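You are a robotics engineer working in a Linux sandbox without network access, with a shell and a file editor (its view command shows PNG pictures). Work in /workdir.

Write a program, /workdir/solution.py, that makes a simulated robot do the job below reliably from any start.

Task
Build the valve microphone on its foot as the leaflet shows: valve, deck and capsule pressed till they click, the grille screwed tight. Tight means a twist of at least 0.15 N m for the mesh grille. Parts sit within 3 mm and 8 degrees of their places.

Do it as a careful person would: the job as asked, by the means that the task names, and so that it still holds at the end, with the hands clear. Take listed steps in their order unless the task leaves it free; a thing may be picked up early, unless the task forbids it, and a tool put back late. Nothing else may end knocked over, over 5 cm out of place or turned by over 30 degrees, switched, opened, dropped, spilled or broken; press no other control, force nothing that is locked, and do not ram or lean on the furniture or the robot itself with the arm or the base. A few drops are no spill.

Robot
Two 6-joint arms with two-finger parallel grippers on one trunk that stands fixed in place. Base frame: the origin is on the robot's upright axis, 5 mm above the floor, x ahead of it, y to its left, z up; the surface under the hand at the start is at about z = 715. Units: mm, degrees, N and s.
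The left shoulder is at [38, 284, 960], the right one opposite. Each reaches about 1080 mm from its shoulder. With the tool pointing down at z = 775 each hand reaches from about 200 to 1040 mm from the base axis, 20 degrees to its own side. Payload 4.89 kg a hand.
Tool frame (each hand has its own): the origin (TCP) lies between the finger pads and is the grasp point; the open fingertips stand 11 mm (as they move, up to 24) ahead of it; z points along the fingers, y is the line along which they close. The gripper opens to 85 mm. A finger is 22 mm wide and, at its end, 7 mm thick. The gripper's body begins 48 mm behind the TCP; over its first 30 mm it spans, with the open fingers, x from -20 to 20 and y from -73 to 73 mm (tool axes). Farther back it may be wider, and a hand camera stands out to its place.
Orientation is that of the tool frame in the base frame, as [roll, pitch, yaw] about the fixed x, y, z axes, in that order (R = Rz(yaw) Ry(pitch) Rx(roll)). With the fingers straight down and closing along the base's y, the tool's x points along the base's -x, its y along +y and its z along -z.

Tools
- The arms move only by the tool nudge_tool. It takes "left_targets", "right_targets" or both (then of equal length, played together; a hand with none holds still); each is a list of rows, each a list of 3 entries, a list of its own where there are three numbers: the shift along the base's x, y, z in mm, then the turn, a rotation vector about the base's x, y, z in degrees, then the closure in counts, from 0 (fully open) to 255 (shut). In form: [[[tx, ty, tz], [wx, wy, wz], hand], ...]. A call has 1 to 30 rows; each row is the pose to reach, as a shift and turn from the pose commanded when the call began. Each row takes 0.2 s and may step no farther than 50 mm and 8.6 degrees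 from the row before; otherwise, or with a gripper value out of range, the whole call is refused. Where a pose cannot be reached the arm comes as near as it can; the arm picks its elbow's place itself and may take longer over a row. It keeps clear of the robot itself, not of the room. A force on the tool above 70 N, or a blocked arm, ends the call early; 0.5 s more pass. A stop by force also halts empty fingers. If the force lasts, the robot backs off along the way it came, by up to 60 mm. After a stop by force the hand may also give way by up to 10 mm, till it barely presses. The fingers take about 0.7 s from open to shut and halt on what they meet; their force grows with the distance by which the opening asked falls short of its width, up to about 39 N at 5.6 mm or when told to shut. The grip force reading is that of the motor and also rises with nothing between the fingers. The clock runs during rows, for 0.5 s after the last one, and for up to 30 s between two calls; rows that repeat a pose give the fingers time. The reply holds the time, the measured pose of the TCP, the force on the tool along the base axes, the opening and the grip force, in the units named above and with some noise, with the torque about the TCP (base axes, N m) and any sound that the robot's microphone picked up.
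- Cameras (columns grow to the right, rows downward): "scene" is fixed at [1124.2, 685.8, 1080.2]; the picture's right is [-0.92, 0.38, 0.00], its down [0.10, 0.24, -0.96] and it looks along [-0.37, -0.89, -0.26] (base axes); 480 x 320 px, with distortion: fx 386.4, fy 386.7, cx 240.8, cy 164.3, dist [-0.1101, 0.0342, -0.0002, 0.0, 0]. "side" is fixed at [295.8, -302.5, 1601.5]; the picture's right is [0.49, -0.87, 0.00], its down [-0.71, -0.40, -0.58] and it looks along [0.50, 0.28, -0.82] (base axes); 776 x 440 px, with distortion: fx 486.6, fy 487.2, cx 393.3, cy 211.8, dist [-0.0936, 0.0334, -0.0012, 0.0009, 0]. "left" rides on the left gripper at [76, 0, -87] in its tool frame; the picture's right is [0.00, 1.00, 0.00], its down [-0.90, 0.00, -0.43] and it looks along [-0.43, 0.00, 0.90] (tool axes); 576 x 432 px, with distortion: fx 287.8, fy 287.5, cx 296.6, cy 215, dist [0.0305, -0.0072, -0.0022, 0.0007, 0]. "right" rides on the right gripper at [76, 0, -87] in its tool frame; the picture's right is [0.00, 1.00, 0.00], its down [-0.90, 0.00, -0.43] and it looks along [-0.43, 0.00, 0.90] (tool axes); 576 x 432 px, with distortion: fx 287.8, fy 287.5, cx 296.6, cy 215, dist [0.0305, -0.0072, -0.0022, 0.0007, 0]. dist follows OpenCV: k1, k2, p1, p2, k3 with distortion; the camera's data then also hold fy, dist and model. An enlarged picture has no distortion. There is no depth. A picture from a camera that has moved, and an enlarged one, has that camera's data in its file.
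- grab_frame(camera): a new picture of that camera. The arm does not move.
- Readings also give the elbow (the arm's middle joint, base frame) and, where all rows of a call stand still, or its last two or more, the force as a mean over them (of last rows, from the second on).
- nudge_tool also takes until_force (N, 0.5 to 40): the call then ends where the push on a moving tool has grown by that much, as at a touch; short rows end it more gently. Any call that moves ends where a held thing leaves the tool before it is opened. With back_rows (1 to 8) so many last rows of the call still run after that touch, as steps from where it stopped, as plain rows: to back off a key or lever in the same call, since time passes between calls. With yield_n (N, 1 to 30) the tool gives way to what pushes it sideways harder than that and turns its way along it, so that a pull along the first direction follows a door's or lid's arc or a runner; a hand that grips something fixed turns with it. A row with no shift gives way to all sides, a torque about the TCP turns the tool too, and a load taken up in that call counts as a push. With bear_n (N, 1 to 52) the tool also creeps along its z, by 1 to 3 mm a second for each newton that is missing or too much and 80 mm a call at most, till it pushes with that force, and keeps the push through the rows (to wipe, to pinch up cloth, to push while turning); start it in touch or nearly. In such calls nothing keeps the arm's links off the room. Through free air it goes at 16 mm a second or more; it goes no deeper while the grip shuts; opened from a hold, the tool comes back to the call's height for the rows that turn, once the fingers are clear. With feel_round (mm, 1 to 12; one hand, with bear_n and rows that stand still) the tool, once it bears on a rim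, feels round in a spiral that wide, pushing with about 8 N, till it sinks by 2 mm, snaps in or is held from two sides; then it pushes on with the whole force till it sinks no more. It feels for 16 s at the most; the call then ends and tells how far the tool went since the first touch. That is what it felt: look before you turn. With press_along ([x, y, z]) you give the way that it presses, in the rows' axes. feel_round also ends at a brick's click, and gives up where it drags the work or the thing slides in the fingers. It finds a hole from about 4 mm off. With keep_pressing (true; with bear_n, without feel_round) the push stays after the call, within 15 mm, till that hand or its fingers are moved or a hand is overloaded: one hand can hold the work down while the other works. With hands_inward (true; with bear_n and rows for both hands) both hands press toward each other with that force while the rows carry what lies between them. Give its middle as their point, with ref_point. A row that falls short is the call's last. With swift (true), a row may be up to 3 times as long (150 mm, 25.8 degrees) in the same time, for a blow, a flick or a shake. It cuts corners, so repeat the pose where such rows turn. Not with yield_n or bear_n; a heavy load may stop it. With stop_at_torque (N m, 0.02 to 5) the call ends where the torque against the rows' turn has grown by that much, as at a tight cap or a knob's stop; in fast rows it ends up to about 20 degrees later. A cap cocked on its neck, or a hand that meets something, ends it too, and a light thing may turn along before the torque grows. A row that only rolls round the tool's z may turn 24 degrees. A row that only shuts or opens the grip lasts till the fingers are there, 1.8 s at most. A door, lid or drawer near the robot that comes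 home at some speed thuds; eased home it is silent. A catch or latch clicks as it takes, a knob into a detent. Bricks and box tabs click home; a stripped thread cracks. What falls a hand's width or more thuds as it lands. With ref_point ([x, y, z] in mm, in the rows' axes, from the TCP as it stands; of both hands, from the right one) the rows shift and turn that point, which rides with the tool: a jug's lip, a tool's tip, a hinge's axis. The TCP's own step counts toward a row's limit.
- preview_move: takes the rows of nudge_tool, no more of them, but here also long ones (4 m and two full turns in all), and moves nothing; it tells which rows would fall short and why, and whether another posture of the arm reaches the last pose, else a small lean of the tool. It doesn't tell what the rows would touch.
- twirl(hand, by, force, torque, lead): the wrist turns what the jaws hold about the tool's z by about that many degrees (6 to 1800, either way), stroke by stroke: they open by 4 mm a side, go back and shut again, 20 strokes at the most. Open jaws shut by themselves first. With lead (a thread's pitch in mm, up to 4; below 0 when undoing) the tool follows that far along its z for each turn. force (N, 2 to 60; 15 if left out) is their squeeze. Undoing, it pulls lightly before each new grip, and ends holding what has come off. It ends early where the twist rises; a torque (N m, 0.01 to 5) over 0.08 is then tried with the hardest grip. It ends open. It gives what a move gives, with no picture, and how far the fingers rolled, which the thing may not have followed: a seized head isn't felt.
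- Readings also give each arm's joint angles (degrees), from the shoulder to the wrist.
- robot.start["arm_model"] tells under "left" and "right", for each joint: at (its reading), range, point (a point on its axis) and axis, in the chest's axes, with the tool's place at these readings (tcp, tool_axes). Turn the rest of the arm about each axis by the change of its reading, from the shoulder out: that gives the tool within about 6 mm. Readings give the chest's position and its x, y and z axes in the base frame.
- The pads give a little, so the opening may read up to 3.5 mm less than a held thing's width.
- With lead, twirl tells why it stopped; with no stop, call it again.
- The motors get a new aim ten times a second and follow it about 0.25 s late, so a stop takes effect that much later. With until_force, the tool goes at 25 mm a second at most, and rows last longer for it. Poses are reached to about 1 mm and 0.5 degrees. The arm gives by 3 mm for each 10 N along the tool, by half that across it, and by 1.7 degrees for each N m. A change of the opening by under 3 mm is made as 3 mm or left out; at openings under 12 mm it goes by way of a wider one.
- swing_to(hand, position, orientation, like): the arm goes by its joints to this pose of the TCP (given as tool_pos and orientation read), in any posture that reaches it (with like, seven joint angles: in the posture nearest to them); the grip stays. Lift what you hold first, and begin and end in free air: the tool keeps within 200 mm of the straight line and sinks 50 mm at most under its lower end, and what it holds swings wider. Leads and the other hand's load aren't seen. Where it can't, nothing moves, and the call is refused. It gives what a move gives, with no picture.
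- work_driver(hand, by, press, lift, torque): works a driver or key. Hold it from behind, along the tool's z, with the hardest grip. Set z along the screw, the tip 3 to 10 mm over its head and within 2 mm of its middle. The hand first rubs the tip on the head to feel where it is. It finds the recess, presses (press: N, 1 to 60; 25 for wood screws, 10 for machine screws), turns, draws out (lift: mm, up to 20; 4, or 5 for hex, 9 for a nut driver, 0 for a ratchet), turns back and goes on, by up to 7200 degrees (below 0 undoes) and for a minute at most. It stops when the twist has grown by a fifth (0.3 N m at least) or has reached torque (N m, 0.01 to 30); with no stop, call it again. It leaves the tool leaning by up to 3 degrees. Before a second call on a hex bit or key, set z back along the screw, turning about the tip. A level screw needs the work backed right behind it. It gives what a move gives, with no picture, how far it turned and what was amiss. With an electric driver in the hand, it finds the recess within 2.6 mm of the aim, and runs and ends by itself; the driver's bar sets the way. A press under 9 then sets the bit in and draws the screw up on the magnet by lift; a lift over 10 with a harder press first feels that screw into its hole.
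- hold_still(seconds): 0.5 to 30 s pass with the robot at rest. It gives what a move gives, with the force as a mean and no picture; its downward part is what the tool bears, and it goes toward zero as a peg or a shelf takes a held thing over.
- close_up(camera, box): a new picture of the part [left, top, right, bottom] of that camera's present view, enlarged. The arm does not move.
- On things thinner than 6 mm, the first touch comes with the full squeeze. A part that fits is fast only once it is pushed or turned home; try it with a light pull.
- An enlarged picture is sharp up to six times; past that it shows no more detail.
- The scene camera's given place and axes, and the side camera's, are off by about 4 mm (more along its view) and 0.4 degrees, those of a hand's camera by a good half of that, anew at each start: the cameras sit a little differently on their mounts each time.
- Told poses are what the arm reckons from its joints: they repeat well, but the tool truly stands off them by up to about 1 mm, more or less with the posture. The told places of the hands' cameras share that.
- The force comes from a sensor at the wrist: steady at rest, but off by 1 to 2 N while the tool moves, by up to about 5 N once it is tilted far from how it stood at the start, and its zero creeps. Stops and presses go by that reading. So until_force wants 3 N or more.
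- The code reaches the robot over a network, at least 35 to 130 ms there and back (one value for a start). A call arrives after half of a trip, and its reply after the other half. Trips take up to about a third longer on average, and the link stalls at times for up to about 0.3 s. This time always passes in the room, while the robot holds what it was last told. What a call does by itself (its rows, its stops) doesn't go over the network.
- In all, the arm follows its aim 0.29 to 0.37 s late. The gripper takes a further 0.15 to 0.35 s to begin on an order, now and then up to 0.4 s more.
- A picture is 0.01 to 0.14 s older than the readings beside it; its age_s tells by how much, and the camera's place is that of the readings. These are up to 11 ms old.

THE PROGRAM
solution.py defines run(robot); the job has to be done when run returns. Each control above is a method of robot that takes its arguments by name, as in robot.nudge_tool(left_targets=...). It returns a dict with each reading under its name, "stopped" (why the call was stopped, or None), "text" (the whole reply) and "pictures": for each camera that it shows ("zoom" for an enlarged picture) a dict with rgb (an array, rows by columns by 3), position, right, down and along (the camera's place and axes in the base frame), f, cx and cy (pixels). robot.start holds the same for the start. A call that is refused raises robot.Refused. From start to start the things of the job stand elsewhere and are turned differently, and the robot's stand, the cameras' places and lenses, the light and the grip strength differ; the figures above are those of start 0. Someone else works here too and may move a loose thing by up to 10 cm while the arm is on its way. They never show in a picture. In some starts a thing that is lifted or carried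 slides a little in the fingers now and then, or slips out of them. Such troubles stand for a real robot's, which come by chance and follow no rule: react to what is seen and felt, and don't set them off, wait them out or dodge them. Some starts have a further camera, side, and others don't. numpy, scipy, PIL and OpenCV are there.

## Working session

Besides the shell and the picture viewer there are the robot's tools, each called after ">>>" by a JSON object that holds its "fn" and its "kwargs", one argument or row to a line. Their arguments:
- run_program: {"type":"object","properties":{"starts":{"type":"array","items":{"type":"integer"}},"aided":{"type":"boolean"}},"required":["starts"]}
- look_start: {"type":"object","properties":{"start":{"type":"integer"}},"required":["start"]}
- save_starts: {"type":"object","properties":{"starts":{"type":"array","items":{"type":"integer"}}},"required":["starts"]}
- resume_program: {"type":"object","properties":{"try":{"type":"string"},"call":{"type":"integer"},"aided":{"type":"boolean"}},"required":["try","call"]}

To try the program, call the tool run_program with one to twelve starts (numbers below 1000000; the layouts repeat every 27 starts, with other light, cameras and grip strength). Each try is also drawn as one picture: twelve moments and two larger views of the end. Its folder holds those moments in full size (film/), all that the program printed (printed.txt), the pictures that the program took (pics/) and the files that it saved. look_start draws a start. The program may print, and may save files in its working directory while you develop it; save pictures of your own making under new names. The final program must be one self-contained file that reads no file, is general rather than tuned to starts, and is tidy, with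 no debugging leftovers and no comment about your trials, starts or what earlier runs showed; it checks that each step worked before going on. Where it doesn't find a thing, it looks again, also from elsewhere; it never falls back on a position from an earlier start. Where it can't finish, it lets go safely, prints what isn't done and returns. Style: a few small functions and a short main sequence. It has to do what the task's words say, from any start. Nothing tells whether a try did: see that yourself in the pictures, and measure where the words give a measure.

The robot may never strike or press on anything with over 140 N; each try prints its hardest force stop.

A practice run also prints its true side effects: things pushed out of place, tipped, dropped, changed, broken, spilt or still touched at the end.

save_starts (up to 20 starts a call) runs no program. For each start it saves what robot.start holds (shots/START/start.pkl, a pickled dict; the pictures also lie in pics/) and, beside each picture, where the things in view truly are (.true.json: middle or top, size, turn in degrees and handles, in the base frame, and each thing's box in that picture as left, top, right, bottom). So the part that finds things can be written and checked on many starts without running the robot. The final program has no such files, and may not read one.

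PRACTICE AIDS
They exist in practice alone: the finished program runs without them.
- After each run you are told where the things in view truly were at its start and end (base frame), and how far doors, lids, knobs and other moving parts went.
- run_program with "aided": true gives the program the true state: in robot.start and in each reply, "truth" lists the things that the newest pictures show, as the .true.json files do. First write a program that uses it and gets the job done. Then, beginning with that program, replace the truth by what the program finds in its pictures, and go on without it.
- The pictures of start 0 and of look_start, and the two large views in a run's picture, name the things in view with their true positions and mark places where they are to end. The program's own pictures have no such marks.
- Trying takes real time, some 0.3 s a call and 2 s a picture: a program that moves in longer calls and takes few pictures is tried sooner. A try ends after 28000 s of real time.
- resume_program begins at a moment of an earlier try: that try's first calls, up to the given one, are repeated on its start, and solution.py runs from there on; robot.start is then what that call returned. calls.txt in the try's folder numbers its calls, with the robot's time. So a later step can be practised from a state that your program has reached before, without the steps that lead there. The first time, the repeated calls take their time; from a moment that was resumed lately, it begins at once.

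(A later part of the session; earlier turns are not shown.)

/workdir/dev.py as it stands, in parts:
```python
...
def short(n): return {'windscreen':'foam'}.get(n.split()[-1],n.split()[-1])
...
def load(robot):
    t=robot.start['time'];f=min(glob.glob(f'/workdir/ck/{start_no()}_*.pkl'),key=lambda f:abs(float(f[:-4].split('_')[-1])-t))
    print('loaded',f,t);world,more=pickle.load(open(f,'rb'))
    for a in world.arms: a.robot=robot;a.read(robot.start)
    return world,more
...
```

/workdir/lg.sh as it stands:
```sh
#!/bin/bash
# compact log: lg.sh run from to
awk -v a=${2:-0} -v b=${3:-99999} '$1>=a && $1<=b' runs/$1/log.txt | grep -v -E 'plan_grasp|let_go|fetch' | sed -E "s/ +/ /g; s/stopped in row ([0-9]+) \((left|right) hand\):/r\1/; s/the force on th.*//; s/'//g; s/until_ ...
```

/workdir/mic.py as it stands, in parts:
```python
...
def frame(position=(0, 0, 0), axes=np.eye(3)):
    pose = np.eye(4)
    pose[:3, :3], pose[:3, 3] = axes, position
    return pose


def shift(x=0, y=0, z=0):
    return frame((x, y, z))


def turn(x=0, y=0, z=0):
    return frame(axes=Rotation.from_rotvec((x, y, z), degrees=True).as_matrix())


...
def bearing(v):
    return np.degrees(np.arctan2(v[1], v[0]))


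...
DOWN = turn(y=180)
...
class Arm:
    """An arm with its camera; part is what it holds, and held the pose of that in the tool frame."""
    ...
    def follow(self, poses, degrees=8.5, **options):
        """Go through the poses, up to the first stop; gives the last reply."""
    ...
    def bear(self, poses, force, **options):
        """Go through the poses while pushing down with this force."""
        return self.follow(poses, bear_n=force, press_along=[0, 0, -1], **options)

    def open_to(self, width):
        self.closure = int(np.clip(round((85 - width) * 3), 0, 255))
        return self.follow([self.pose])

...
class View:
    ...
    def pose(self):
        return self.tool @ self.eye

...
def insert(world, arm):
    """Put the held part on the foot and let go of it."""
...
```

```bash
cd /workdir && cat tr.py; ls runs | tail -8; ls ck | head -50
```

```text
"development runner: traces mic.py, saves overlays and checkpoints"
import sys,time,traceback,os
os.environ['OPENBLAS_NUM_THREADS']='1'
from dev import *
cv2.setNumThreads(1)
S=dict(t=0,n=0,d=0,t0=time.time());LOG=None
def log(*a):
    global LOG
    LOG=LOG or open('log.txt','w');print('%4d %6.1f'%(S['n'],S['t']),' '*S['d'],*a,file=LOG,flush=True)
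class Proxy:
    def __init__(s,r): s.r=r;s.start=r.start;s.Refused=r.Refused
    def __getattr__(s,k):
        f=getattr(s.r,k)
        def g(**a):
            S['n']+=1;r=f(**a);S['t']=r.get('time',S['t']);S['last']=r
            heard=re.findall('heard:.*',r['text']);opt={x:y for x,y in a.items() if x in('bear_n','until_force','feel_round','stop_at_torque')}
            if r['stopped'] or heard or 'bear_n' in a:
                h='left' if 'left_targets' in a else 'right'
                log('>',*heard,h[0],opt,r.get(h+'_tool_pos'),'F',r.get(h+'_contact_force'),'M',r.get(h+'_wrist_torque'),'w',r.get(h+'_width'),(r['stopped'] or '')[:(45 if 'changed by' in (r['stopped'] or '') else 170)])
            return r
        return g
def brief(x):
    if isinstance(x,(Part,Arm)): return x.name
    if isinstance(x,str): return x
    if isinstance(x,Grip): return 'grip(tilt %d cost %.0f)'%(np.degrees(np.arccos(-x.pose[2,2]*.99999))*np.sign(-x.pose[2,0]+1e-9),x.cost)
    if isinstance(x,(float,bool,np.floating)): return '%.2f'%x
    return ''
def trace(name):
    f=getattr(mic,name)
    def g(*a,**k):
        log(name,*filter(None,map(brief,a)));S['d']+=1
        try:
            r=f(*a,**k)
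            if brief(r): log('=',brief(r))
            return r
        except Trouble as e:
            if not hasattr(e,'told'): e.told=1;log('!!',type(e).__name__,e);S['bad']=S.get('bad',0)+1
            raise
        finally: S['d']-=1
    setattr(mic,name,g)
_locate=mic.locate
def locate2(part,views,spread,axes=np.eye(3),hiders=(),width=None,**k):
    p0=part.pose;m0=part.middle;r=_locate(part,views,spread,axes,hiders,width,**k);who=sys._getframe(1).f_code.co_name
    if who not in('likeliest','likely_feet'):
        for v in views[-2:]: show(v,[part],f'{who}_{part.name} {r:.2f}',hiders,width)
        log('fit#%d'%N[0],who,part.name,len(views),'%.2f'%r,(part.middle-m0)@axes,difference(p0,part.pose)[1]@axes,'sw %.2f'%part.swell)
    return r
mic.locate=locate2
def checkpoint(world,tag):
    robot=world.arms[0].robot;r=robot.hold_still(seconds=.5);os.makedirs('/workdir/ck',exist_ok=True)
    pickle.dump((world,S['n']),open(f'/workdir/ck/{start_no()}_{r["time"]}.pkl','wb'))
    log('CHECKPOINT',tag,'real %.0f'%(time.time()-S['t0']));S.setdefault('ck',[]).append(f"{tag[:4]}@{S['n']}")
def run(robot):
    for n in 'map_bench find_foot find_parts examine pick set_down show_underside lower insert check_seat press screw fetch let_go seek_foot empty_hands move_foot'.split():
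        if hasattr(mic,n): trace(n)
    if robot.start['time']>1: robot.start['pictures']=pickle.load(open('/workdir/shots/1/start.pkl','rb'))['pictures']
    robot=Proxy(robot);survey0,build0=mic.survey,mic.build_in
    def survey(world):
        if robot.start['time']<1: survey0(world);log(world.builder.name,world.size,{k:p.middle.round().tolist() for k,p in world.parts.items()});return
        t=robot.start['time'];f=min(glob.glob(f'/workdir/ck/{start_no()}_*.pkl'),key=lambda f:abs(float(f[:-4].split('_')[-1])-t))
        w,S['n']=pickle.load(open(f,'rb'));world.__dict__.update(w.__dict__)
        for a in world.arms: a.robot=robot;a.__dict__.setdefault('opening',85);a.__dict__.setdefault('clicks_owed',0);a.read(robot.start)
    def build_in(world,name):
        if name in world.foot.built: return
        if os.path.exists('/workdir/CK') and S.get('name')!=name: checkpoint(world,name)
        if S.get('name')!=name: S['bad']=0
        if S['bad']>3: raise RuntimeError('too many mishaps')
        S['name']=name
        log('=====',name);S['world']=world;return build0(world,name)
    mic.survey,mic.build_in=survey,build_in
    try: mic.run(robot)
    except Exception as e: log(traceback.format_exc());print('EXC',repr(e))
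    w=S.get('world');print('built',w and len(w.foot.built),'t',S['t'],'real %.0f'%(time.time()-S['t0']),*S.get('ck',[])[-2:])
034_start0
035_start0
036_start0
037_start0
038_start2
038_start6
038_start7
038_start8
2_169.6.pkl
2_304.8.pkl
2_351.3.pkl
2_390.5.pkl
2_470.1.pkl
2_528.2.pkl
2_584.2.pkl
2_637.5.pkl
2_840.2.pkl
6_172.7.pkl
7_168.4.pkl
7_215.9.pkl
7_267.1.pkl
7_330.7.pkl
7_397.7.pkl
7_466.1.pkl
7_518.0.pkl
7_625.0.pkl
7_762.5.pkl
8_151.1.pkl
8_248.7.pkl
8_299.5.pkl
8_367.1.pkl
8_442.8.pkl
8_503.4.pkl
8_554.4.pkl
8_602.3.pkl
```

```bash
cd /workdir && W=170 ./lg.sh 038_start2 384 9999; echo; W=170 ./lg.sh 038_start7 401 9999 | head -80
```

```text
 384 637.5 CHECKPOINT grille real 736
 384 637.5 ===== grille
 385 639.1 examine left grille
 390 649.3 fit#149 examine grille 2 0.71 [-0.26 0.45 1.04] [-0.03 0. -0.] sw 0.27
 390 649.3 fit#151 examine grille 2 0.37 [0.4 0.36 -0.44] [-0.15 -0.91 0.] sw 0.44
 390 649.3 fit#153 examine grille 2 0.70 [0. 0.02 0.02] [-0. -0. -0.] sw 0.27
 390 649.3 pick left grille grip(tilt 0 cost 5)
 393 653.4 fit#154 pick grille 1 0.68 [0.29 -0.26 -0.01] [0. -0. -0.] sw 0.31
 393 653.4 fit#156 pick grille 3 0.64 [0.15 -0.08 -0.12] [-0. -0. -0.] sw 0.38
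 398 662.3 fit#157 check_hold grille 1 0.77 [0.22 -0.1 -0.05] [0.15 -0.26 0.] sw -0.01
 398 662.3 fit#158 check_hold grille 1 0.78 [0.46 -0.09 -0.36] [0.25 -0.27 0.] sw 0.30
 398 662.3 insert left
 398 662.3 lower left
 401 666.3 fit#159 check_hold grille 1 0.76 [0.65 -0.11 0.18] [0.04 -0.29 0.] sw -0.35
 401 666.3 fit#160 check_hold grille 1 0.77 [1.07 -0.11 -0.37] [0.06 -0.29 0.] sw 0.20
 402 666.3 fit#161 check_foot foot 1 0.74 [0.37 -0.75 -0.07] [0. 0. 0.09] sw -0.54
 404 668.1 fit#162 check_hold grille 1 0.76 [0.62 -0.1 0.17] [0.06 -0.24 0.] sw -0.31
 404 668.1 fit#163 check_hold grille 1 0.76 [1.01 -0.1 -0.34] [0.09 -0.24 0.] sw 0.21
 405 668.1 fit#164 check_foot foot 1 0.71 [0.1 -0.15 -0.03] [0. 0. 0.05] sw -0.76
 407 670.7 > l {uf: 4} [767.0,224.3,898.9] F [0.5,-0.9,1.4] M [0.16,0.09,0.01] w 44.1 r5 
 407 670.7 = 1.00
 409 673.3 check_seat left grille
 410 673.3 fit#165 check_seat grille 1 0.72 [0.26 0.28 -0.84] [-0.04 -0.18 0.] sw 0.34
 410 673.3 = 2.29
 410 673.3 screw left grille
 415 688.8 > heard: pop l {bear_n: 3,stop_at_torque: 0.08} [767.1,225.6,898.0] F [-0.3,-1.1,3.8] M [0.19,0.09,0.01] w 45.2 
 416 690.0 > heard: snap l {} [767.2,225.9,897.1] F [0.3,-1.6,1.0] M [0.25,0.04,0.01] w 56.8 
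 419 704.6 > heard: pop l {bear_n: 3,stop_at_torque: 0.08} [766.9,225.1,898.5] F [0.2,1.6,3.6] M [0.23,0.06,0.02] w 44.5 
 420 705.8 > heard: snap l {} [767.0,225.4,897.5] F [0.4,-1.2,0.7] M [0.18,0.06,0.01] w 56.8 
 423 723.8 > heard: pop l {bear_n: 3,stop_at_torque: 0.08} [767.4,225.0,898.3] F [-0.1,-0.7,2.6] M [0.13,0.07,0.02] w 45.2 
 424 725.0 > heard: snap l {} [767.7,225.2,897.1] F [0.1,-0.8,0.6] M [0.13,0.01,0.02] w 56.8 
 427 740.6 > heard: pop l {bear_n: 3,stop_at_torque: 0.08} [767.5,225.5,899.2] F [0.1,-1.5,3.5] M [0.07,0.02,0.03] w 44.1 
 431 757.3 > l {bear_n: 3,stop_at_torque: 0.08} [767.2,224.7,898.0] F [0.4,-0.7,3.3] M [0.1,0.09,0.02] w 45.2 
 435 770.9 > l {bear_n: 3,stop_at_torque: 0.08} [767.4,224.9,899.0] F [0.5,-0.9,1.3] M [0.07,-0.01,-0.1] w 44.5 r16 the torque grew by the amount asked; the commanded pos
 439 779.1 > l {bear_n: 9} [767.4,225.4,897.9] F [-2.3,-0.3,10.4] M [0.12,0.08,0.12] w 44.8 
 440 780.3 > l {bear_n: 9} [767.5,225.4,897.9] F [-2.2,-0.3,8.5] M [0.08,0.04,0.15] w 44.8 
 441 781.5 > l {bear_n: 9} [767.5,225.4,897.9] F [-2.0,1.8,8.3] M [0.11,0.05,0.18] w 44.8 
 442 782.7 > l {bear_n: 9} [767.6,225.3,897.9] F [-2.7,2.2,8.1] M [0.08,0.01,0.18] w 44.8 
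 443 783.9 > l {bear_n: 9} [767.6,225.3,897.9] F [-2.5,1.5,8.2] M [0.13,0.01,0.18] w 44.8 
 444 785.1 > l {bear_n: 9} [767.4,225.3,897.9] F [-2.8,1.6,10.7] M [0.09,0.06,1.08] w 44.8 
 446 788.4 check_seat left grille
 447 788.4 fit#166 check_seat grille 1 0.76 [0.28 0.06 -3.34] [-0.01 0.09 -0.] sw 0.34
 447 788.4 = 1.05
 447 788.4 press left grille
 450 795.5 > l {uf: 4} [767.0,224.9,931.0] F [-0.1,-0.4,1.1] M [0.06,0.02,0.02] w 0.0 r14 the force on t
 451 798.1 > l {bear_n: 12} [768.3,224.2,930.9] F [-1.8,1.8,11.9] M [0.27,0.14,0.02] w 0.0 
 452 800.8 > l {bear_n: 20} [768.4,224.2,930.8] F [-2.3,-0.2,20.6] M [0.19,0.11,0.03] w 0.0 
 453 803.4 > l {bear_n: 28} [768.4,224.3,930.7] F [-3.1,-0.2,26.5] M [0.31,0.14,0.11] w 0.0 
 454 806.0 > l {bear_n: 36} [768.4,224.3,930.7] F [-3.7,0.0,35.7] M [0.33,0.15,0.1] w 0.0 
 455 808.6 > l {bear_n: 44} [768.4,224.4,930.6] F [-3.5,0.4,43.0] M [0.33,0.13,0.05] w 0.0 
 456 811.2 > l {bear_n: 52} [767.8,224.4,930.5] F [-2.5,0.6,52.7] M [0.31,0.13,0.04] w 0.0 
 457 813.8 > l {bear_n: 52} [768.2,224.2,930.5] F [-1.9,0.7,52.2] M [0.25,0.09,0.02] w 0.0 
 458 816.4 > l {bear_n: 52} [768.3,224.1,930.5] F [-2.0,0.7,52.0] M [0.25,0.11,0.02] w 0.0 
 459 819.0 > l {bear_n: 52} [768.5,224.1,930.5] F [-1.5,0.8,51.9] M [0.2,0.09,0.0] w 0.0 
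 460 821.7 > l {bear_n: 52} [768.1,224.3,930.6] F [-1.3,-1.0,52.0] M [0.13,0.04,0.03] w 0.0 
 461 824.3 > l {bear_n: 52} [766.9,224.7,930.5] F [0.7,-1.6,52.3] M [0.08,-0.05,0.04] w 0.0 
 462 826.9 > l {bear_n: 52} [767.4,224.3,930.6] F [0.1,0.7,52.4] M [0.13,-0.01,0.02] w 0.0 
 463 829.5 > l {bear_n: 52} [768.5,223.9,930.5] F [-3.2,0.5,51.8] M [0.21,0.07,0.01] w 0.0 
 464 832.1 > l {bear_n: 52} [768.4,224.4,930.6] F [-1.8,-4.4,51.4] M [0.21,0.12,0.03] w 0.0 
 465 834.7 > l {bear_n: 52} [766.6,224.6,930.4] F [2.5,-3.8,51.8] M [-0.02,-0.13,0.03] w 0.0 
 468 839.0 check_seat left grille
 469 839.0 fit#167 check_seat grille 1 0.75 [0.22 -0.25 0.08] [0.06 0.08 -0.] sw 0.38
 469 839.0 = 0.98
 470 840.2 CHECKPOINT foam real 1023
 470 840.2 ===== foam
 470 840.2 examine left foam
 475 850.7 fit#169 examine foam 2 0.89 [-0.43 -0.38 0.05] [0.11 0.04 -0.] sw 0.22
 475 850.7 fit#171 examine foam 2 0.27 [0.47 -1.66 9.09] [-1.26 0.29 0.] sw 3.45
 475 850.7 fit#173 examine foam 2 0.89 [0. -0.01 0.02] [-0. -0. -0.] sw 0.22
 475 850.7 pick left foam grip(tilt 0 cost 7)
 478 854.4 fit#174 pick foam 1 0.87 [-0.07 0.27 -0.03] [-0. -0. -0.] sw 0.20
 478 854.4 fit#176 pick foam 3 0.88 [-0.02 0.1 0.05] [-0. -0. -0.] sw 0.17
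 482 862.8 insert left
 482 862.8 lower left
 485 866.7 fit#177 check_foot foot 1 0.76 [0.31 0.65 0.04] [-0. -0.01 0.02] sw 0.33
 487 867.9 fit#178 check_foot foot 1 0.77 [0.25 -0.13 -0.01] [-0. -0. -0.09] sw 0.26
 489 870.2 = 1.00
 491 872.9 check_seat left foam
 492 872.9 fit#179 check_seat foam 1 0.29 [-0.79 -0.46 4.05] [0.76 -0.36 0.] sw 0.09
 492 872.9 !! Lost the foam is not on the foot
 492 872.9 empty_hands
 496 877.2 find_parts
 522 896.7 = 1.00
 522 896.7 ===== foam
 522 896.7 empty_hands

 401 625.0 CHECKPOINT grille real 714
 401 625.0 ===== grille
 402 626.8 examine left grille
 408 641.8 fit#148 examine grille 2 0.60 [-0.1 0.19 -0.11] [-0.03 -0.16 0.] sw -0.08
 408 641.8 fit#150 examine grille 2 0.22 [-0.31 -1.51 7.92] [1.02 0.31 0.] sw 4.08
 408 641.8 fit#152 examine grille 2 0.59 [-0.06 -0.02 0.02] [0. -0. 0.] sw -0.19
 408 641.8 pick left grille grip(tilt 0 cost 5)
 411 650.1 fit#153 pick grille 1 0.73 [-0. 0.35 -0.01] [-0. 0. -0.] sw -0.14
 411 650.1 fit#155 pick grille 3 0.63 [-0.02 0.2 -0.02] [-0. -0. 0.] sw -0.09
 416 659.0 fit#156 check_hold grille 1 0.76 [0.13 -0.08 -0.14] [0.08 -0.01 0.] sw -0.45
 416 659.0 fit#157 check_hold grille 1 0.75 [0.36 -0.08 -0.42] [0.13 -0.01 -0.] sw -0.16
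 416 659.0 insert left
 416 659.0 lower left
 419 663.1 fit#158 check_hold grille 1 0.81 [0.12 -0.1 -0.13] [0.07 0.01 -0.] sw -0.44
 419 663.1 fit#159 check_hold grille 1 0.81 [0.34 -0.09 -0.41] [0.11 0.01 -0.] sw -0.15
 420 663.1 fit#160 check_foot foot 1 0.83 [-0.02 0.68 -0.] [-0. -0. 0.08] sw -0.01
 422 665.0 fit#161 check_hold grille 1 0.80 [0.12 -0.11 -0.13] [0.05 0.01 -0.] sw -0.44
 422 665.0 fit#162 check_hold grille 1 0.80 [0.35 -0.1 -0.41] [0.08 0. -0.] sw -0.15
 423 665.0 fit#163 check_foot foot 1 0.86 [0.04 -0.28 0.01] [-0. -0.01 -0.31] sw 0.05
 425 667.9 > heard: pop l {uf: 4} [830.9,293.9,911.6] F [-0.6,0.1,0.4] M [-0.07,-0.04,0.01] w 47.7 r5 
 425 667.9 = 1.00
 426 669.2 > heard: snap l {} [830.9,293.9,911.7] F [-0.4,0.4,-0.1] M [-0.07,-0.05,0.01] w 60.3 
 427 670.6 check_seat left grille
 428 670.6 fit#164 check_seat grille 1 0.78 [0.17 0.2 -0.5] [-0.06 -0.05 -0.] sw -0.07
 428 670.6 = 2.23
 428 670.6 screw left grille
 434 692.1 > l {bear_n: 3,stop_at_torque: 0.08} [831.0,294.1,910.8] F [0.4,-0.5,3.2] M [0.0,0.03,0.01] w 47.7 
 438 708.2 > heard: pop l {bear_n: 3,stop_at_torque: 0.08} [831.6,294.2,910.7] F [0.9,-1.8,2.8] M [-0.16,-0.13,0.03] w 48.5 
 439 709.9 > heard: snap l {} [831.5,294.2,910.7] F [0.0,0.6,0.7] M [-0.1,0.01,-0.01] w 60.3 
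 442 725.4 > heard: pop l {bear_n: 3,stop_at_torque: 0.08} [831.7,294.0,909.7] F [-0.5,-0.1,3.4] M [0.0,-0.06,-0.01] w 48.8 
 443 726.9 > heard: snap l {} [831.5,294.1,909.4] F [-0.3,0.2,0.1] M [-0.05,-0.04,-0.01] w 60.7 
 446 741.8 > l {bear_n: 3,stop_at_torque: 0.08} [831.3,294.1,910.4] F [0.3,0.4,1.4] M [-0.07,-0.01,-0.09] w 48.5 r29 the torque grew by the amount asked; the commanded po
 450 753.1 > l {bear_n: 9} [831.2,294.1,911.3] F [-1.5,0.3,9.6] M [-0.25,0.12,0.1] w 48.8 
 451 754.4 > l {bear_n: 9} [831.2,294.2,911.3] F [-1.9,-0.1,9.4] M [0.02,0.1,0.12] w 48.8 
 452 755.6 > l {bear_n: 9} [831.2,294.1,911.3] F [-1.6,0.4,9.3] M [-0.25,0.13,0.12] w 48.8 
 453 756.9 > l {bear_n: 9} [831.2,294.2,911.2] F [-2.2,0.2,9.3] M [-0.03,0.05,0.11] w 48.8 
 454 758.1 > l {bear_n: 9} [831.2,294.1,911.2] F [-0.6,0.3,9.7] M [-0.32,0.23,0.33] w 48.8 
 456 761.2 check_seat left grille
 457 761.2 fit#165 check_seat grille 1 0.81 [0.66 0.24 -2.56] [0.06 0.31 -0.] sw -0.04
 457 761.2 = 0.33
 458 762.5 CHECKPOINT foam real 862
 458 762.5 ===== foam
 458 762.5 examine left foam
 465 781.5 fit#167 examine foam 2 0.83 [0.13 0.3 -0.35] [-0.13 -0.34 0.] sw 0.40
 465 781.5 fit#169 examine foam 2 0.16 [-2.16 -1.74 8.61] [3.05 0.83 0.] sw 4.63
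 465 781.5 fit#171 examine foam 2 0.83 [0. 0. 0.] [-0. -0. -0.] sw 0.37
 465 781.5 pick left foam grip(tilt 0 cost 7)
 469 790.9 fit#172 pick foam 1 0.85 [-0.15 0.09 0.07] [-0. -0. 0.] sw 0.36
 469 790.9 fit#174 pick foam 3 0.82 [-0.05 0.05 0.17] [-0. -0. -0.] sw 0.30
 473 799.9 insert left
 473 799.9 lower left
 476 803.9 fit#175 check_foot foot 1 0.82 [0.02 0.5 0.04] [0. -0. -0.04] sw 0.42
 478 805.0 fit#176 check_foot foot 1 0.82 [-0.02 -0.37 0.02] [0. -0. -0.09] sw 0.57
 480 808.2 > l {uf: 4} [831.0,294.5,952.6] F [-0.5,1.1,0.8] M [-0.17,-0.04,0.01] w 58.5 r5 
 480 808.2 = 1.00
 482 810.9 check_seat left foam
 483 810.9 fit#177 check_seat foam 1 0.66 [-0.2 0.06 -29.23] [0.28 0.21 0.] sw 0.09
 483 810.9 = 0.57
 483 810.9 empty_hands
```

```bash
cd /workdir && ls runs/038_start2 | head -30; cat runs/038_start2/printed.txt | tail -20; sed -n '410,436p' runs/038_start2/calls.txt | cut -c1-200
```

```text
calls.txt
dbg
film
film.png
log.txt
pics
printed.txt
solution.py
Mishap: the can did not go home
Mishap: the foam is not on the foot
built 9 t 906.4 real 1098 gril@384 foam@470
410 673.4 s close_up
411 674.3 s nudge_tool
412 677.6 s nudge_tool
413 680.2 s nudge_tool
414 682.2 s nudge_tool
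415 688.8 s nudge_tool
416 690.0 s nudge_tool
417 696.4 s nudge_tool
418 698.4 s nudge_tool
419 704.6 s nudge_tool
420 705.8 s nudge_tool
421 712.2 s nudge_tool
422 714.4 s nudge_tool
423 723.8 s nudge_tool
424 725.0 s nudge_tool
425 731.4 s nudge_tool
426 733.6 s nudge_tool
427 740.6 s nudge_tool
428 741.9 s nudge_tool
429 748.3 s nudge_tool
430 750.2 s nudge_tool
431 757.3 s nudge_tool
432 758.7 s nudge_tool
433 765.1 s nudge_tool
434 767.1 s nudge_tool
435 770.9 s nudge_tool
436 772.1 s nudge_tool
```

```bash
cd /workdir && grep -l "pop" runs/*/log.txt runs/*/printed.txt 2>/dev/null; grep -h "pop" runs/*/log.txt runs/*/printed.txt | cut -c1-220; cat ex4.py; cat dev.py
```

```text
runs/026_start3/log.txt
runs/029_start5/log.txt
runs/038_start2/log.txt
runs/038_start7/log.txt
 382  607.7    > l {'until_force': 4} [767.3, 24.4, 921.1] F [0.1, 0.5, 1.1] M [-0.1, -0.02, 0.03] w 49.5 stopped in row 6 (left hand): the force on th heard: pop
 417  724.8   > l {'bear_n': 9} [766.4, 24.5, 921.7] F [1.3, -1.1, 9.7] M [-0.04, 0.18, 0.79] w 49.2  heard: pop
 400  673.1    > heard: pop l {'bear_n': 9, 'feel_round': 3} [859.3, 232.2, 896.3] F [-5.5, -7.8, 8.3] M [-0.31, -0.06, -0.11] w 44.7 
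 409  698.8   > heard: pop l {'bear_n': 3, 'stop_at_torque': 0.08} [870.1, 236.7, 900.1] F [-3.4, 8.5, 2.5] M [0.28, 0.23, 0.0] w 45.3 
 415  688.8   > heard: pop l {'bear_n': 3, 'stop_at_torque': 0.08} [767.1, 225.6, 898.0] F [-0.3, -1.1, 3.8] M [0.19, 0.09, 0.01] w 45.2 
 419  704.6   > heard: pop l {'bear_n': 3, 'stop_at_torque': 0.08} [766.9, 225.1, 898.5] F [0.2, 1.6, 3.6] M [0.23, 0.06, 0.02] w 44.5 
 423  723.8   > heard: pop l {'bear_n': 3, 'stop_at_torque': 0.08} [767.4, 225.0, 898.3] F [-0.1, -0.7, 2.6] M [0.13, 0.07, 0.02] w 45.2 
 427  740.6   > heard: pop l {'bear_n': 3, 'stop_at_torque': 0.08} [767.5, 225.5, 899.2] F [0.1, -1.5, 3.5] M [0.07, 0.02, 0.03] w 44.1 
 425  667.9    > heard: pop l {'until_force': 4} [830.9, 293.9, 911.6] F [-0.6, 0.1, 0.4] M [-0.07, -0.04, 0.01] w 47.7 stopped in row 5 (left hand): the force on th
 438  708.2   > heard: pop l {'bear_n': 3, 'stop_at_torque': 0.08} [831.6, 294.2, 910.7] F [0.9, -1.8, 2.8] M [-0.16, -0.13, 0.03] w 48.5 
 442  725.4   > heard: pop l {'bear_n': 3, 'stop_at_torque': 0.08} [831.7, 294.0, 909.7] F [-0.5, -0.1, 3.4] M [0.0, -0.06, -0.01] w 48.8 
from dev import *
def tv(r):
    return [(t['centre'],t['tilt'],t['yaw']) for t in r.get('truth',[]) if 'valve' in t['name'] or 'card' in t['name']]
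def run(robot):
    w,_=pickle.load(open('/workdir/ck/0_270.8.pkl','rb'))
    for a in w.arms: a.robot=robot;a.read(robot.start)
    arm=w.builder;h=w.partner(arm);arm.closure=255;arm.opening=30;arm.clicks_owed=1
    w.foot.pose[:3,3]=[813.56,-58.15,726.59]
    arm.move(shift(z=-12)@arm.pose,mm=2.5,until_force=4)
    let_go(arm)
    v=w.parts['valve'];v.pose=w.foot.pose@shift(z=84.5*w.size)
    pt=v.pose[:3,3]+UP*15
    spots=viewpoints(w,h,pt,(240,280),999,(60,70),(0,),25)
    spots.sort(key=lambda p:abs(unit((p@h.eye)[:3,3]-pt)[2]-0.1))
    for _ in visit(w,h,spots[:8]): break
    print('eye dir',unit((h.pose@h.eye)[:3,3]-pt))
    k=[0]
    def shot(tag):
        vw=h.look(pt,30);k[0]+=1
        im=np.ascontiguousarray(vw.rgb[...,::-1]);cv2.putText(im,tag,(3,20),0,.7,(0,255,255),2);cv2.imwrite('c%d.png'%k[0],im)
        print(tag,arm.pose[:3,3],arm.force,arm.torque,arm.clicks_owed)
    shot('free')
    arm.open_to(0)
    g=frame(v.pose[:3,3]+UP*(v.height+fingertip(0)),Rotation.align_vectors([[0,0,-1]],[arm.pose[:3,2]])[0].as_matrix()@arm.pose[:3,:3]);arm.go(shift(z=30)@g);print('goal',g[:3,3],g[:3,2])
    arm.go(shift(z=5)@g,mm=10);arm.move(shift(z=-8)@g,mm=2.5,until_force=4)
    for f in (10,20,35,52):
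        for _ in range(2): arm.bear([shift(z=arm.pose[2,3]-g[2,3])@g]*8,f)
        shot('%d N'%f)
    arm.go(shift(z=45)@g,mm=10);arm.go(shift(z=25)@g);shot('released')
import os,re,pickle,glob,json,numpy as np,cv2
import mic
from mic import *
np.set_printoptions(suppress=True,linewidth=200,precision=2)
def start_no(): return int(re.search(r'start(\d+)',os.getcwd()).group(1))
def short(n): return {'windscreen':'foam'}.get(n.split()[-1],n.split()[-1])
def truth_of(s):
    th={}
    for f in glob.glob(f'/workdir/shots/{s}/pics/*.true.json'):
        for t in json.load(open(f))['things']: th[short(t['name'])]=t
    f=f'/workdir/runs/008_start{s}/out.pkl'
    if os.path.exists(f):
        for k,t in pickle.load(open(f,'rb'))[0].items(): th.setdefault(short(k),t)
    if s in(7,15): th['foot']['centre']=list(th['foot']['centre']);th['foot']['size']=[{7:118,15:112}[s]]
    return th
N=[0]
def show(view,parts,tag,hiders=(),width=None):
    im=(np.sqrt(view.rgb[...,::-1]/255)*255).astype('u1').copy()
    for p in parts:
        e=visible_edges(p,view,hiders,width)
        if len(e)==0: continue
        uv,n=view.trace(inv(view.pose)@p.pose,e)
        for q in uv: cv2.circle(im,tuple(np.round(q*16).astype(int).clip(-9999,99999).tolist()),10,(0,255,0),-1,cv2.LINE_AA,4)
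    cv2.putText(im,tag,(3,14),0,.5,(0,255,255),1)
    os.makedirs('dbg',exist_ok=True);N[0]+=1;cv2.imwrite(f'dbg/{N[0]:03d}_{tag.split()[0]}.jpg',im)
def aim(arm,point,axes,distance):
    "tool pose with these axes whose camera looks at point"
    return frame(point-axes[:3,:3]@(arm.eye[:3,3]+distance*arm.eye[:3,2]),axes[:3,:3])
class Count:
    "robot proxy that knows the time of the last reply"
    def __init__(s,r): s.r=r;s.start=r.start;s.Refused=r.Refused;s.n=0
    def __getattr__(s,k):
        f=getattr(s.r,k)
        def g(**a): s.n+=1;return f(**a)
        return g
def save(robot,world,tag,*more):
    r=robot.hold_still(seconds=.5)
    for a in world.arms: a.robot=None
    os.makedirs('/workdir/ck',exist_ok=True)
    pickle.dump((world,more),open(f'/workdir/ck/{start_no()}_{r["time"]}.pkl','wb'))
    for a in world.arms: a.robot=robot
    print('CHECKPOINT',tag,'call',robot.n,'t',r['time'],flush=True)
def load(robot):
    t=robot.start['time'];f=min(glob.glob(f'/workdir/ck/{start_no()}_*.pkl'),key=lambda f:abs(float(f[:-4].split('_')[-1])-t))
    print('loaded',f,t);world,more=pickle.load(open(f,'rb'))
    for a in world.arms: a.robot=robot;a.read(robot.start)
    return world,more
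def _get(v):
    d={k:x for k,x in v.__dict__.items() if k in('rgb','matrix','tool','eye','f','centre','size')};d['rgb']=cv2.imencode('.png',v.rgb)[1];return d
def _lget(l): return l.args
def _lset(l,a): l.__dict__.update(a) if isinstance(a,dict) else l.__init__(*a)
_linit=Lathe.__init__
def _linit2(l,*a): _linit(l,*a);l.args=a
Lathe.__init__=_linit2;Lathe.__getstate__=_lget;Lathe.__setstate__=_lset
def _set(v,d): v.__dict__.update(d);v.rgb=cv2.imdecode(d['rgb'],1)
View.__getstate__=_get;View.__setstate__=_set
def _cget(c): return {k:x for k,x in c.__dict__.items() if k!='field'}
def _cset(c,d): c.__dict__.update(d);c.field=ndimage.distance_transform_edt(~c.solid,c.CELL).astype('f4')
Clutter.__getstate__=_cget;Clutter.__setstate__=_cset
def _aget(a): return {k:x for k,x in a.__dict__.items() if k!='robot'}
Arm.__getstate__=_aget
def true_foot(T):
    v=T['valve'];return frame(v['centre'][:2]+[v['foot_top_z'][0]])@turn(z=v['yaw'])@shift(105)
def offline(n,k=None):
    w=pickle.load(open(f'/workdir/data/y{n}.pkl','rb'));m=pickle.load(open(f'/workdir/data/m{n}.pkl','rb'));w.margin=0
    for a,q in zip(w.arms,m['joints']): a.part=None;a.pose=chain(a.side,q)[0]
    w.builder=w.arms[m['k'] if k is None else k]
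    w.parts={k:Part(k,p.size,p.pose) for k,p in w.parts.items()};redraw(w)
    pose, half = w.board
    w.ground = cv2.convexHull(np.float32([*apply(pose, grid(1, 2) * (*half, 0)), *(part.middle for part in w.parts.values())])[:, :2].copy())
    for part in w.others(w.foot):
        up=part.pose[2,:3];part.pose=part.pose@turn(z=np.degrees(np.arctan2(up[1], up[0])))
    return w
def blame(w,arm,q,width,ignore):
    c,r=robot_balls(arm.side,q,width);d={'floor':w.floor(c)-r,'clutter':w.clutter.distance(c)-r-6.3}
    for p in w.parts.values():
        if p.name not in ignore: d[p.name]=p.distance(c)-r
    k=min(d,key=lambda k:d[k].min());i=d[k].argmin();return k,round(float(d[k][i]),1),int(r[i]),c[i].round().tolist()
def topmap(w,tag=''):
    h=w.clutter.solid.sum(-1)*10+w.clutter.CORNER[2]-w.table
    im=cv2.applyColorMap((h.clip(0,400)/400*255).astype('u1'),cv2.COLORMAP_JET);im[h<10]=40
    im=cv2.resize(im,None,fx=4,fy=4,interpolation=cv2.INTER_NEAREST)
    px=lambda p:tuple(((np.array(p[:2])-w.clutter.CORNER[:2]+5)*.4).astype(int)[::-1].tolist())
    if w.board: cv2.polylines(im,[np.array([px(p) for p in apply(w.board[0],grid(1,2)[[0,1,3,2]]*(*w.board[1],0))])],True,(200,200,200))
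    for p in w.parts.values(): cv2.circle(im,px(p.middle),int(p.radius*.4),(255,255,255))
    im=im[::-1,::-1].copy();H,W=im.shape[:2]
    for p in w.parts.values(): u,v=px(p.middle);cv2.putText(im,p.name[:3],(W-u+6,H-v),0,.35,(0,255,255))
    for y in range(-800,801,200): u,v=px((220,y));cv2.putText(im,str(y),(W-u-10,H-v),0,.35,(255,255,255))
    for x in range(400,1300,200): u,v=px((x,680));cv2.putText(im,str(x),(W-u,H-v),0,.35,(255,255,255))
    cv2.putText(im,tag,(130,20),0,.7,(255,255,255),2);return im[:,120:-40]
```

```bash
cd /workdir && mkdir -p bak/c8 && cp src/*.py bak/c8/ && cat > ex5.py <<'E'
from dev import *
def run(robot):
    robot.start['pictures']=pickle.load(open('/workdir/shots/1/start.pkl','rb'))['pictures']
    arm=Arm(robot,'left')
    def tv(tag,r0=None):
        r=robot.grab_frame(camera='scene')
        T={short(t['name']):t for t in r.get('truth',[])}
        print(tag,re.findall('heard:.*',r0['text']) if r0 else '',arm.pose[:3,3].round(1),arm.force,arm.torque,'|',*['%s %s t%s y%s'%(k[:4],T[k]['centre'],T[k].get('tilt'),T[k].get('yaw')) for k in ('deck','capsule','grille','tube') if k in T])
        return T
    T=tv('start')
    for k in ('deck','grille','valve','capsule'): print(T.get(k))
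    arm.closure=255
    r=arm.open_to(57);tv('open',r);print(r['text'])
    r=robot.hold_still(seconds=2);tv('still',r)
E
cat > solution.py <<'E'
import sys;sys.path.insert(0,'/workdir')
from ex5 import run
E
```

```text
(no output)
```

>>> {"fn": "resume_program", "kwargs": {
  "try": "038_start2",
  "call": 427,
  "aided": true
}}

```text
start 2: the program ran to its end; ended at 745 s after 5 calls; force stops 0; side effects: none; picture: runs/039_start2/film.png
truly, at the start (base frame, mm): transformer can middle [950.0, 403.0, 727.0], turned 88.0 degrees; round circuit card middle [825.0, 444.0, 731.0], turned 58.0 degrees; trim ring middle [659.0, 118.0, 733.0], turned 88.0 degrees; body tube middle [797.0, -22.0, 757.0], turned -81.0 degrees; foam windscreen middle [869.0, 133.0, 754.0], turned -94.0 degrees; miniature valve middle [773.0, 329.0, 750.0], turned -94.0 degrees; capsule deck middle [636.0, 278.0, 725.0], turned -41.0 degrees; microphone capsule middle [954.0, 306.0, 726.0], turned -149.0 degrees; mesh grille middle [713.0, -22.0, 741.0], turned -88.0 degrees; microphone foot middle [767.0, 225.0, 792.0], turned -94.0 degrees; capsule holder middle [876.0, 323.0, 734.0], turned -94.0 degrees; microphone job board middle [792.0, 223.0, 723.0], turned -94.0 degrees
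truly, at the end (base frame, mm): transformer can middle [767.0, 224.0, 787.0], turned -103.0 degrees; round circuit card middle [768.0, 224.0, 804.0], turned 86.0 degrees; trim ring middle [768.0, 224.0, 775.0], turned 170.0 degrees; body tube middle [768.0, 224.0, 819.0], turned -86.0 degrees; foam windscreen middle [870.0, 133.0, 754.0], turned -94.0 degrees; miniature valve middle [768.0, 224.0, 822.0], turned -84.0 degrees; capsule deck middle [767.0, 225.0, 858.0], turned -95.0 degrees; microphone capsule middle [767.0, 225.0, 869.0], turned -154.0 degrees; mesh grille middle [767.0, 225.0, 884.0], turned 100.0 degrees; microphone foot middle [767.0, 225.0, 792.0], turned -94.0 degrees; microphone job board middle [793.0, 223.0, 723.0], turned -94.0 degrees; capsule holder middle [876.0, 323.0, 734.0], turned -94.0 degrees; microphone leaflet middle [1120.0, 288.0, 850.0], turned -99.0 degrees; yellow duster middle [928.0, -107.0, 734.0], its own corners [[923.0, -201.0, 718.0], [915.0, -95.0, 718.0], [1001.0, -15.0, 718.0], [988.0, -192.0, 718.0]], 30% lying open
start  [767.3 225.3 899. ] [ 0.1 -1.5  3.5] [0.07 0.02 0.03] | deck [767.0, 225.0, 858.0] t0 y-95.0 caps [767.0, 225.0, 869.0] t0 y-154.0 gril [768.0, 225.0, 884.0] t0 y100.0 tube [768.0, 224.0, 819.0] t0 y-86.0
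{'name': 'capsule deck', 'centre': [767.0, 225.0, 858.0], 'size': [37.0, 37.0, 17.0], 'yaw': -95.0, 'tilt': 0, 'foot_top_z': [850.0, 867.0]}
{'name': 'mesh grille', 'centre': [768.0, 225.0, 884.0], 'size': [45.0, 45.0, 47.0], 'yaw': 100.0, 'tilt': 0, 'foot_top_z': [860.0, 908.0]}
{'name': 'miniature valve', 'centre': [768.0, 224.0, 822.0], 'size': [17.0, 17.0, 42.0], 'yaw': -84.0, 'tilt': 1, 'foot_top_z': [801.0, 844.0]}
{'name': 'microphone capsule', 'centre': [767.0, 225.0, 869.0], 'size': [28.0, 28.0, 18.0], 'yaw': -154.0, 'tilt': 0, 'foot_top_z': [860.0, 879.0]}
open [] [767.3 225.2 898.1] [-0.1 -0.8  0.4] [ 0.11 -0.02  0.01] | deck [767.0, 225.0, 858.0] t0 y-95.0 caps [767.0, 225.0, 869.0] t0 y-154.0 gril [767.0, 225.0, 884.0] t0 y100.0 tube [768.0, 224.0, 819.0] t0 y-86.0
time: 741.9
left_tool_pos: [767.3, 225.2, 898.1]
left_orientation: [179.9, -0.2, 112.8]
left_contact_force: [-0.1, -0.8, 0.4]
left_mean force: [0.13, -0.89, 1.67]
left_wrist_torque: [0.11, -0.02, 0.01]
left_width: 56.8
left_finger_force: 0.0
left_joint angles: [4.9, 38.0, 0.0, 75.3, 113.3, 90.2, -62.2]
left_elbow: [320.1, 391.1, 1295.0]
right_tool_pos: [380.5, -499.4, 1100.1]
right_orientation: [180.0, 0.1, -179.8]
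right_contact_force: [0.2, -0.4, -0.1]
right_mean force: [0.15, -0.49, 0.09]
right_wrist_torque: [0.06, 0.02, 0.01]
right_width: 85.1
right_finger_force: 0.0
right_joint angles: [-37.9, -26.7, 0.0, 116.4, 89.8, 89.9, -38.1]
right_elbow: [-85.9, -296.9, 1340.0]
left joints allow a turn about the tool's z of: [110.0, -230.0]
chest position: [0.0, -0.1, 960.1]
chest axes: [[1.0, 0.0, 0.0], [0.0, 1.0, 0.0], [0.0, 0.0, 1.0]]
still [] [767.3 225.2 898.1] [-0.1 -0.8  0.4] [ 0.11 -0.02  0.01] | deck [767.0, 225.0, 858.0] t0 y-95.0 caps [767.0, 225.0, 869.0] t0 y-154.0 gril [767.0, 225.0, 884.0] t0 y100.0 tube [768.0, 224.0, 819.0] t0 y-86.0
```

```bash
cd /workdir && cat runs/*/log.txt runs/*/printed.txt | grep -o "heard:[^{\[]*" | sed -E 's/ [lr] *$//' | sort | uniq -c; grep -n -i -E "heard|===|screw|press" runs/026_start3/log.txt | cut -c1-220 | tail -20;  grep -n -i -E "heard|===|screw|press" runs/029_start5/log.txt | cut -c1-220 | tail; grep -i -E "heard|===" runs/038_start2/log.txt | cut -c1-150 | head -20;  grep -i -E "heard|===" runs/038_start7/log.txt | cut -c1-150 | head -12
```

```text
     11 heard: pop
     25 heard: snap
      6 heard: snap']
23: 382  607.7    > l {'until_force': 4} [767.3, 24.4, 921.1] F [0.1, 0.5, 1.1] M [-0.1, -0.02, 0.03] w 49.5 stopped in row 6 (left hand): the force on th heard: pop
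26: 383  609.0    > l {} [767.3, 24.5, 921.1] F [0.0, 0.4, 0.6] M [-0.07, -0.01, 0.03] w 61.5  heard: snap
30: 385  610.5  screw left grille
39: 417  724.8   > l {'bear_n': 9} [766.4, 24.5, 921.7] F [1.3, -1.1, 9.7] M [-0.04, 0.18, 0.79] w 49.2  heard: pop
41: 418  726.5    > l {} [766.4, 24.5, 921.7] F [0.3, 0.6, 0.8] M [-0.08, 0.03, 0.0] w 62.0  heard: snap
46: 421  729.4  ===== foam
73: 472  785.9  ===== foam
74: 472  785.9  press left foam
83: 484  810.0  ===== foam
84: 484  810.0  press left foam
93: 496  829.8  ===== foam
94: 496  829.8  press left foam
103: 508  849.5  ===== foam
104: 508  849.5  press left foam
113: 520  869.1  ===== foam
114: 520  869.1  press left foam
123: 532  889.2  ===== foam
124: 532  889.2  press left foam
133: 544  909.0  ===== foam
134: 544  909.0  press left foam
180: 291  444.9   > heard: snap l {'bear_n': 36} [865.7, 231.2, 900.9] F [-3.2, 1.6, 36.3] M [-0.03, 0.32, 0.0] w 0.0 
185: 295  449.3  ===== ring
220: 327  508.1  ===== tube
251: 355  556.8  ===== grille
293: 400  673.1    > heard: pop l {'bear_n': 9, 'feel_round': 3} [859.3, 232.2, 896.3] F [-5.5, -7.8, 8.3] M [-0.31, -0.06, -0.11] w 44.7 
297: 402  676.3    > heard: snap l {} [859.0, 231.8, 895.9] F [0.5, 0.1, -0.2] M [-0.03, -0.05, -0.08] w 57.6 
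300: 404  677.8  screw left grille
301: 409  698.8   > heard: pop l {'bear_n': 3, 'stop_at_torque': 0.08} [870.1, 236.7, 900.1] F [-3.4, 8.5, 2.5] M [0.28, 0.23, 0.0] w 45.3 
397: 543  956.3  ===== grille
407: 719 1175.5  ===== grille
 126  169.6  ===== can
 184  285.5  ===== can
 193  304.8  ===== card
 220  351.3  ===== valve
 243  386.7    > heard: snap l {'until_force': 17} [767.6, 225.2, 843.0] F [1.1, -0.4, 0.4] M [0.08, 0.18, 0.01] w 16.7 stopped in row 8 (left hand): 
 247  390.5  ===== deck
 284  464.9   > heard: snap l {'bear_n': 36} [767.0, 225.1, 891.2] F [-7.1, 1.3, 36.6] M [0.18, 0.46, 0.0] w 0.0 
 289  470.1  ===== capsule
 321  523.0   > heard: snap l {'bear_n': 36} [767.4, 224.7, 902.3] F [-0.9, -1.6, 35.6] M [0.04, 0.14, 0.02] w 0.0 
 326  528.2  ===== ring
 355  584.2  ===== tube
 384  637.5  ===== grille
 415  688.8   > heard: pop l {'bear_n': 3, 'stop_at_torque': 0.08} [767.1, 225.6, 898.0] F [-0.3, -1.1, 3.8] M [0.19, 0.09, 0.01] w 45.2 
 416  690.0   > heard: snap l {} [767.2, 225.9, 897.1] F [0.3, -1.6, 1.0] M [0.25, 0.04, 0.01] w 56.8 
 419  704.6   > heard: pop l {'bear_n': 3, 'stop_at_torque': 0.08} [766.9, 225.1, 898.5] F [0.2, 1.6, 3.6] M [0.23, 0.06, 0.02] w 44.5 
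 420  705.8   > heard: snap l {} [767.0, 225.4, 897.5] F [0.4, -1.2, 0.7] M [0.18, 0.06, 0.01] w 56.8 
 423  723.8   > heard: pop l {'bear_n': 3, 'stop_at_torque': 0.08} [767.4, 225.0, 898.3] F [-0.1, -0.7, 2.6] M [0.13, 0.07, 0.02] w 45.2 
 424  725.0   > heard: snap l {} [767.7, 225.2, 897.1] F [0.1, -0.8, 0.6] M [0.13, 0.01, 0.02] w 56.8 
 427  740.6   > heard: pop l {'bear_n': 3, 'stop_at_torque': 0.08} [767.5, 225.5, 899.2] F [0.1, -1.5, 3.5] M [0.07, 0.02, 0.03] w 44.1 
 470  840.2  ===== foam
 129  168.4  ===== can
 156  215.9  ===== card
 184  267.1  ===== valve
 216  324.9   > heard: snap l {'bear_n': 28} [831.5, 293.3, 876.8] F [-0.1, 0.1, 24.4] M [0.01, 0.04, 0.01] w 0.0 
 221  330.7  ===== deck
 255  392.4   > heard: snap l {'bear_n': 12} [830.3, 293.8, 903.7] F [-1.7, -0.1, 11.7] M [0.09, 0.12, 0.03] w 0.0 
 260  397.7  ===== capsule
 295  460.4   > heard: snap l {'bear_n': 44} [830.6, 293.9, 915.8] F [-0.5, 1.0, 44.9] M [0.0, 0.11, 0.01] w 0.0 
 300  466.1  ===== ring
 329  518.0  ===== tube
 373  570.8  ===== tube
 401  625.0  ===== grille
```

```bash
cd /workdir && cat > ex5.py <<'E'
from dev import *
def run(robot):
    robot.start['pictures']=pickle.load(open('/workdir/shots/1/start.pkl','rb'))['pictures']
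    arm=Arm(robot,'left');arm.closure=84
    def tv(tag,r0,always=False):
        h=re.findall('heard:.*',r0['text'])
        if h or always: print(tag,h,arm.pose[:3,3].round(1),arm.force,arm.torque,arm.width)
    p0=frame(arm.pose[:3,3],(turn(z=bearing(-arm.pose[:3,0]))@DOWN)[:3,:3])
    P=lambda a: shift(*p0[:3,3])@turn(z=-a)@frame(axes=p0[:3,:3])
    for force in (3,0,10,3,20,10):
        print('--- force',force)
        tv('close',arm.open_to(0),1)
        for a in range(16,161,16):
            tv('turn %d'%a,arm.bear([P(a-8),P(a)],force) if force else arm.follow([P(a-8),P(a)]),a==160)
        tv('open',arm.open_to(57),1)
        tv('back',arm.follow([P(a) for a in range(152,-1,-8)]))
E
```

```text
(no output)
```

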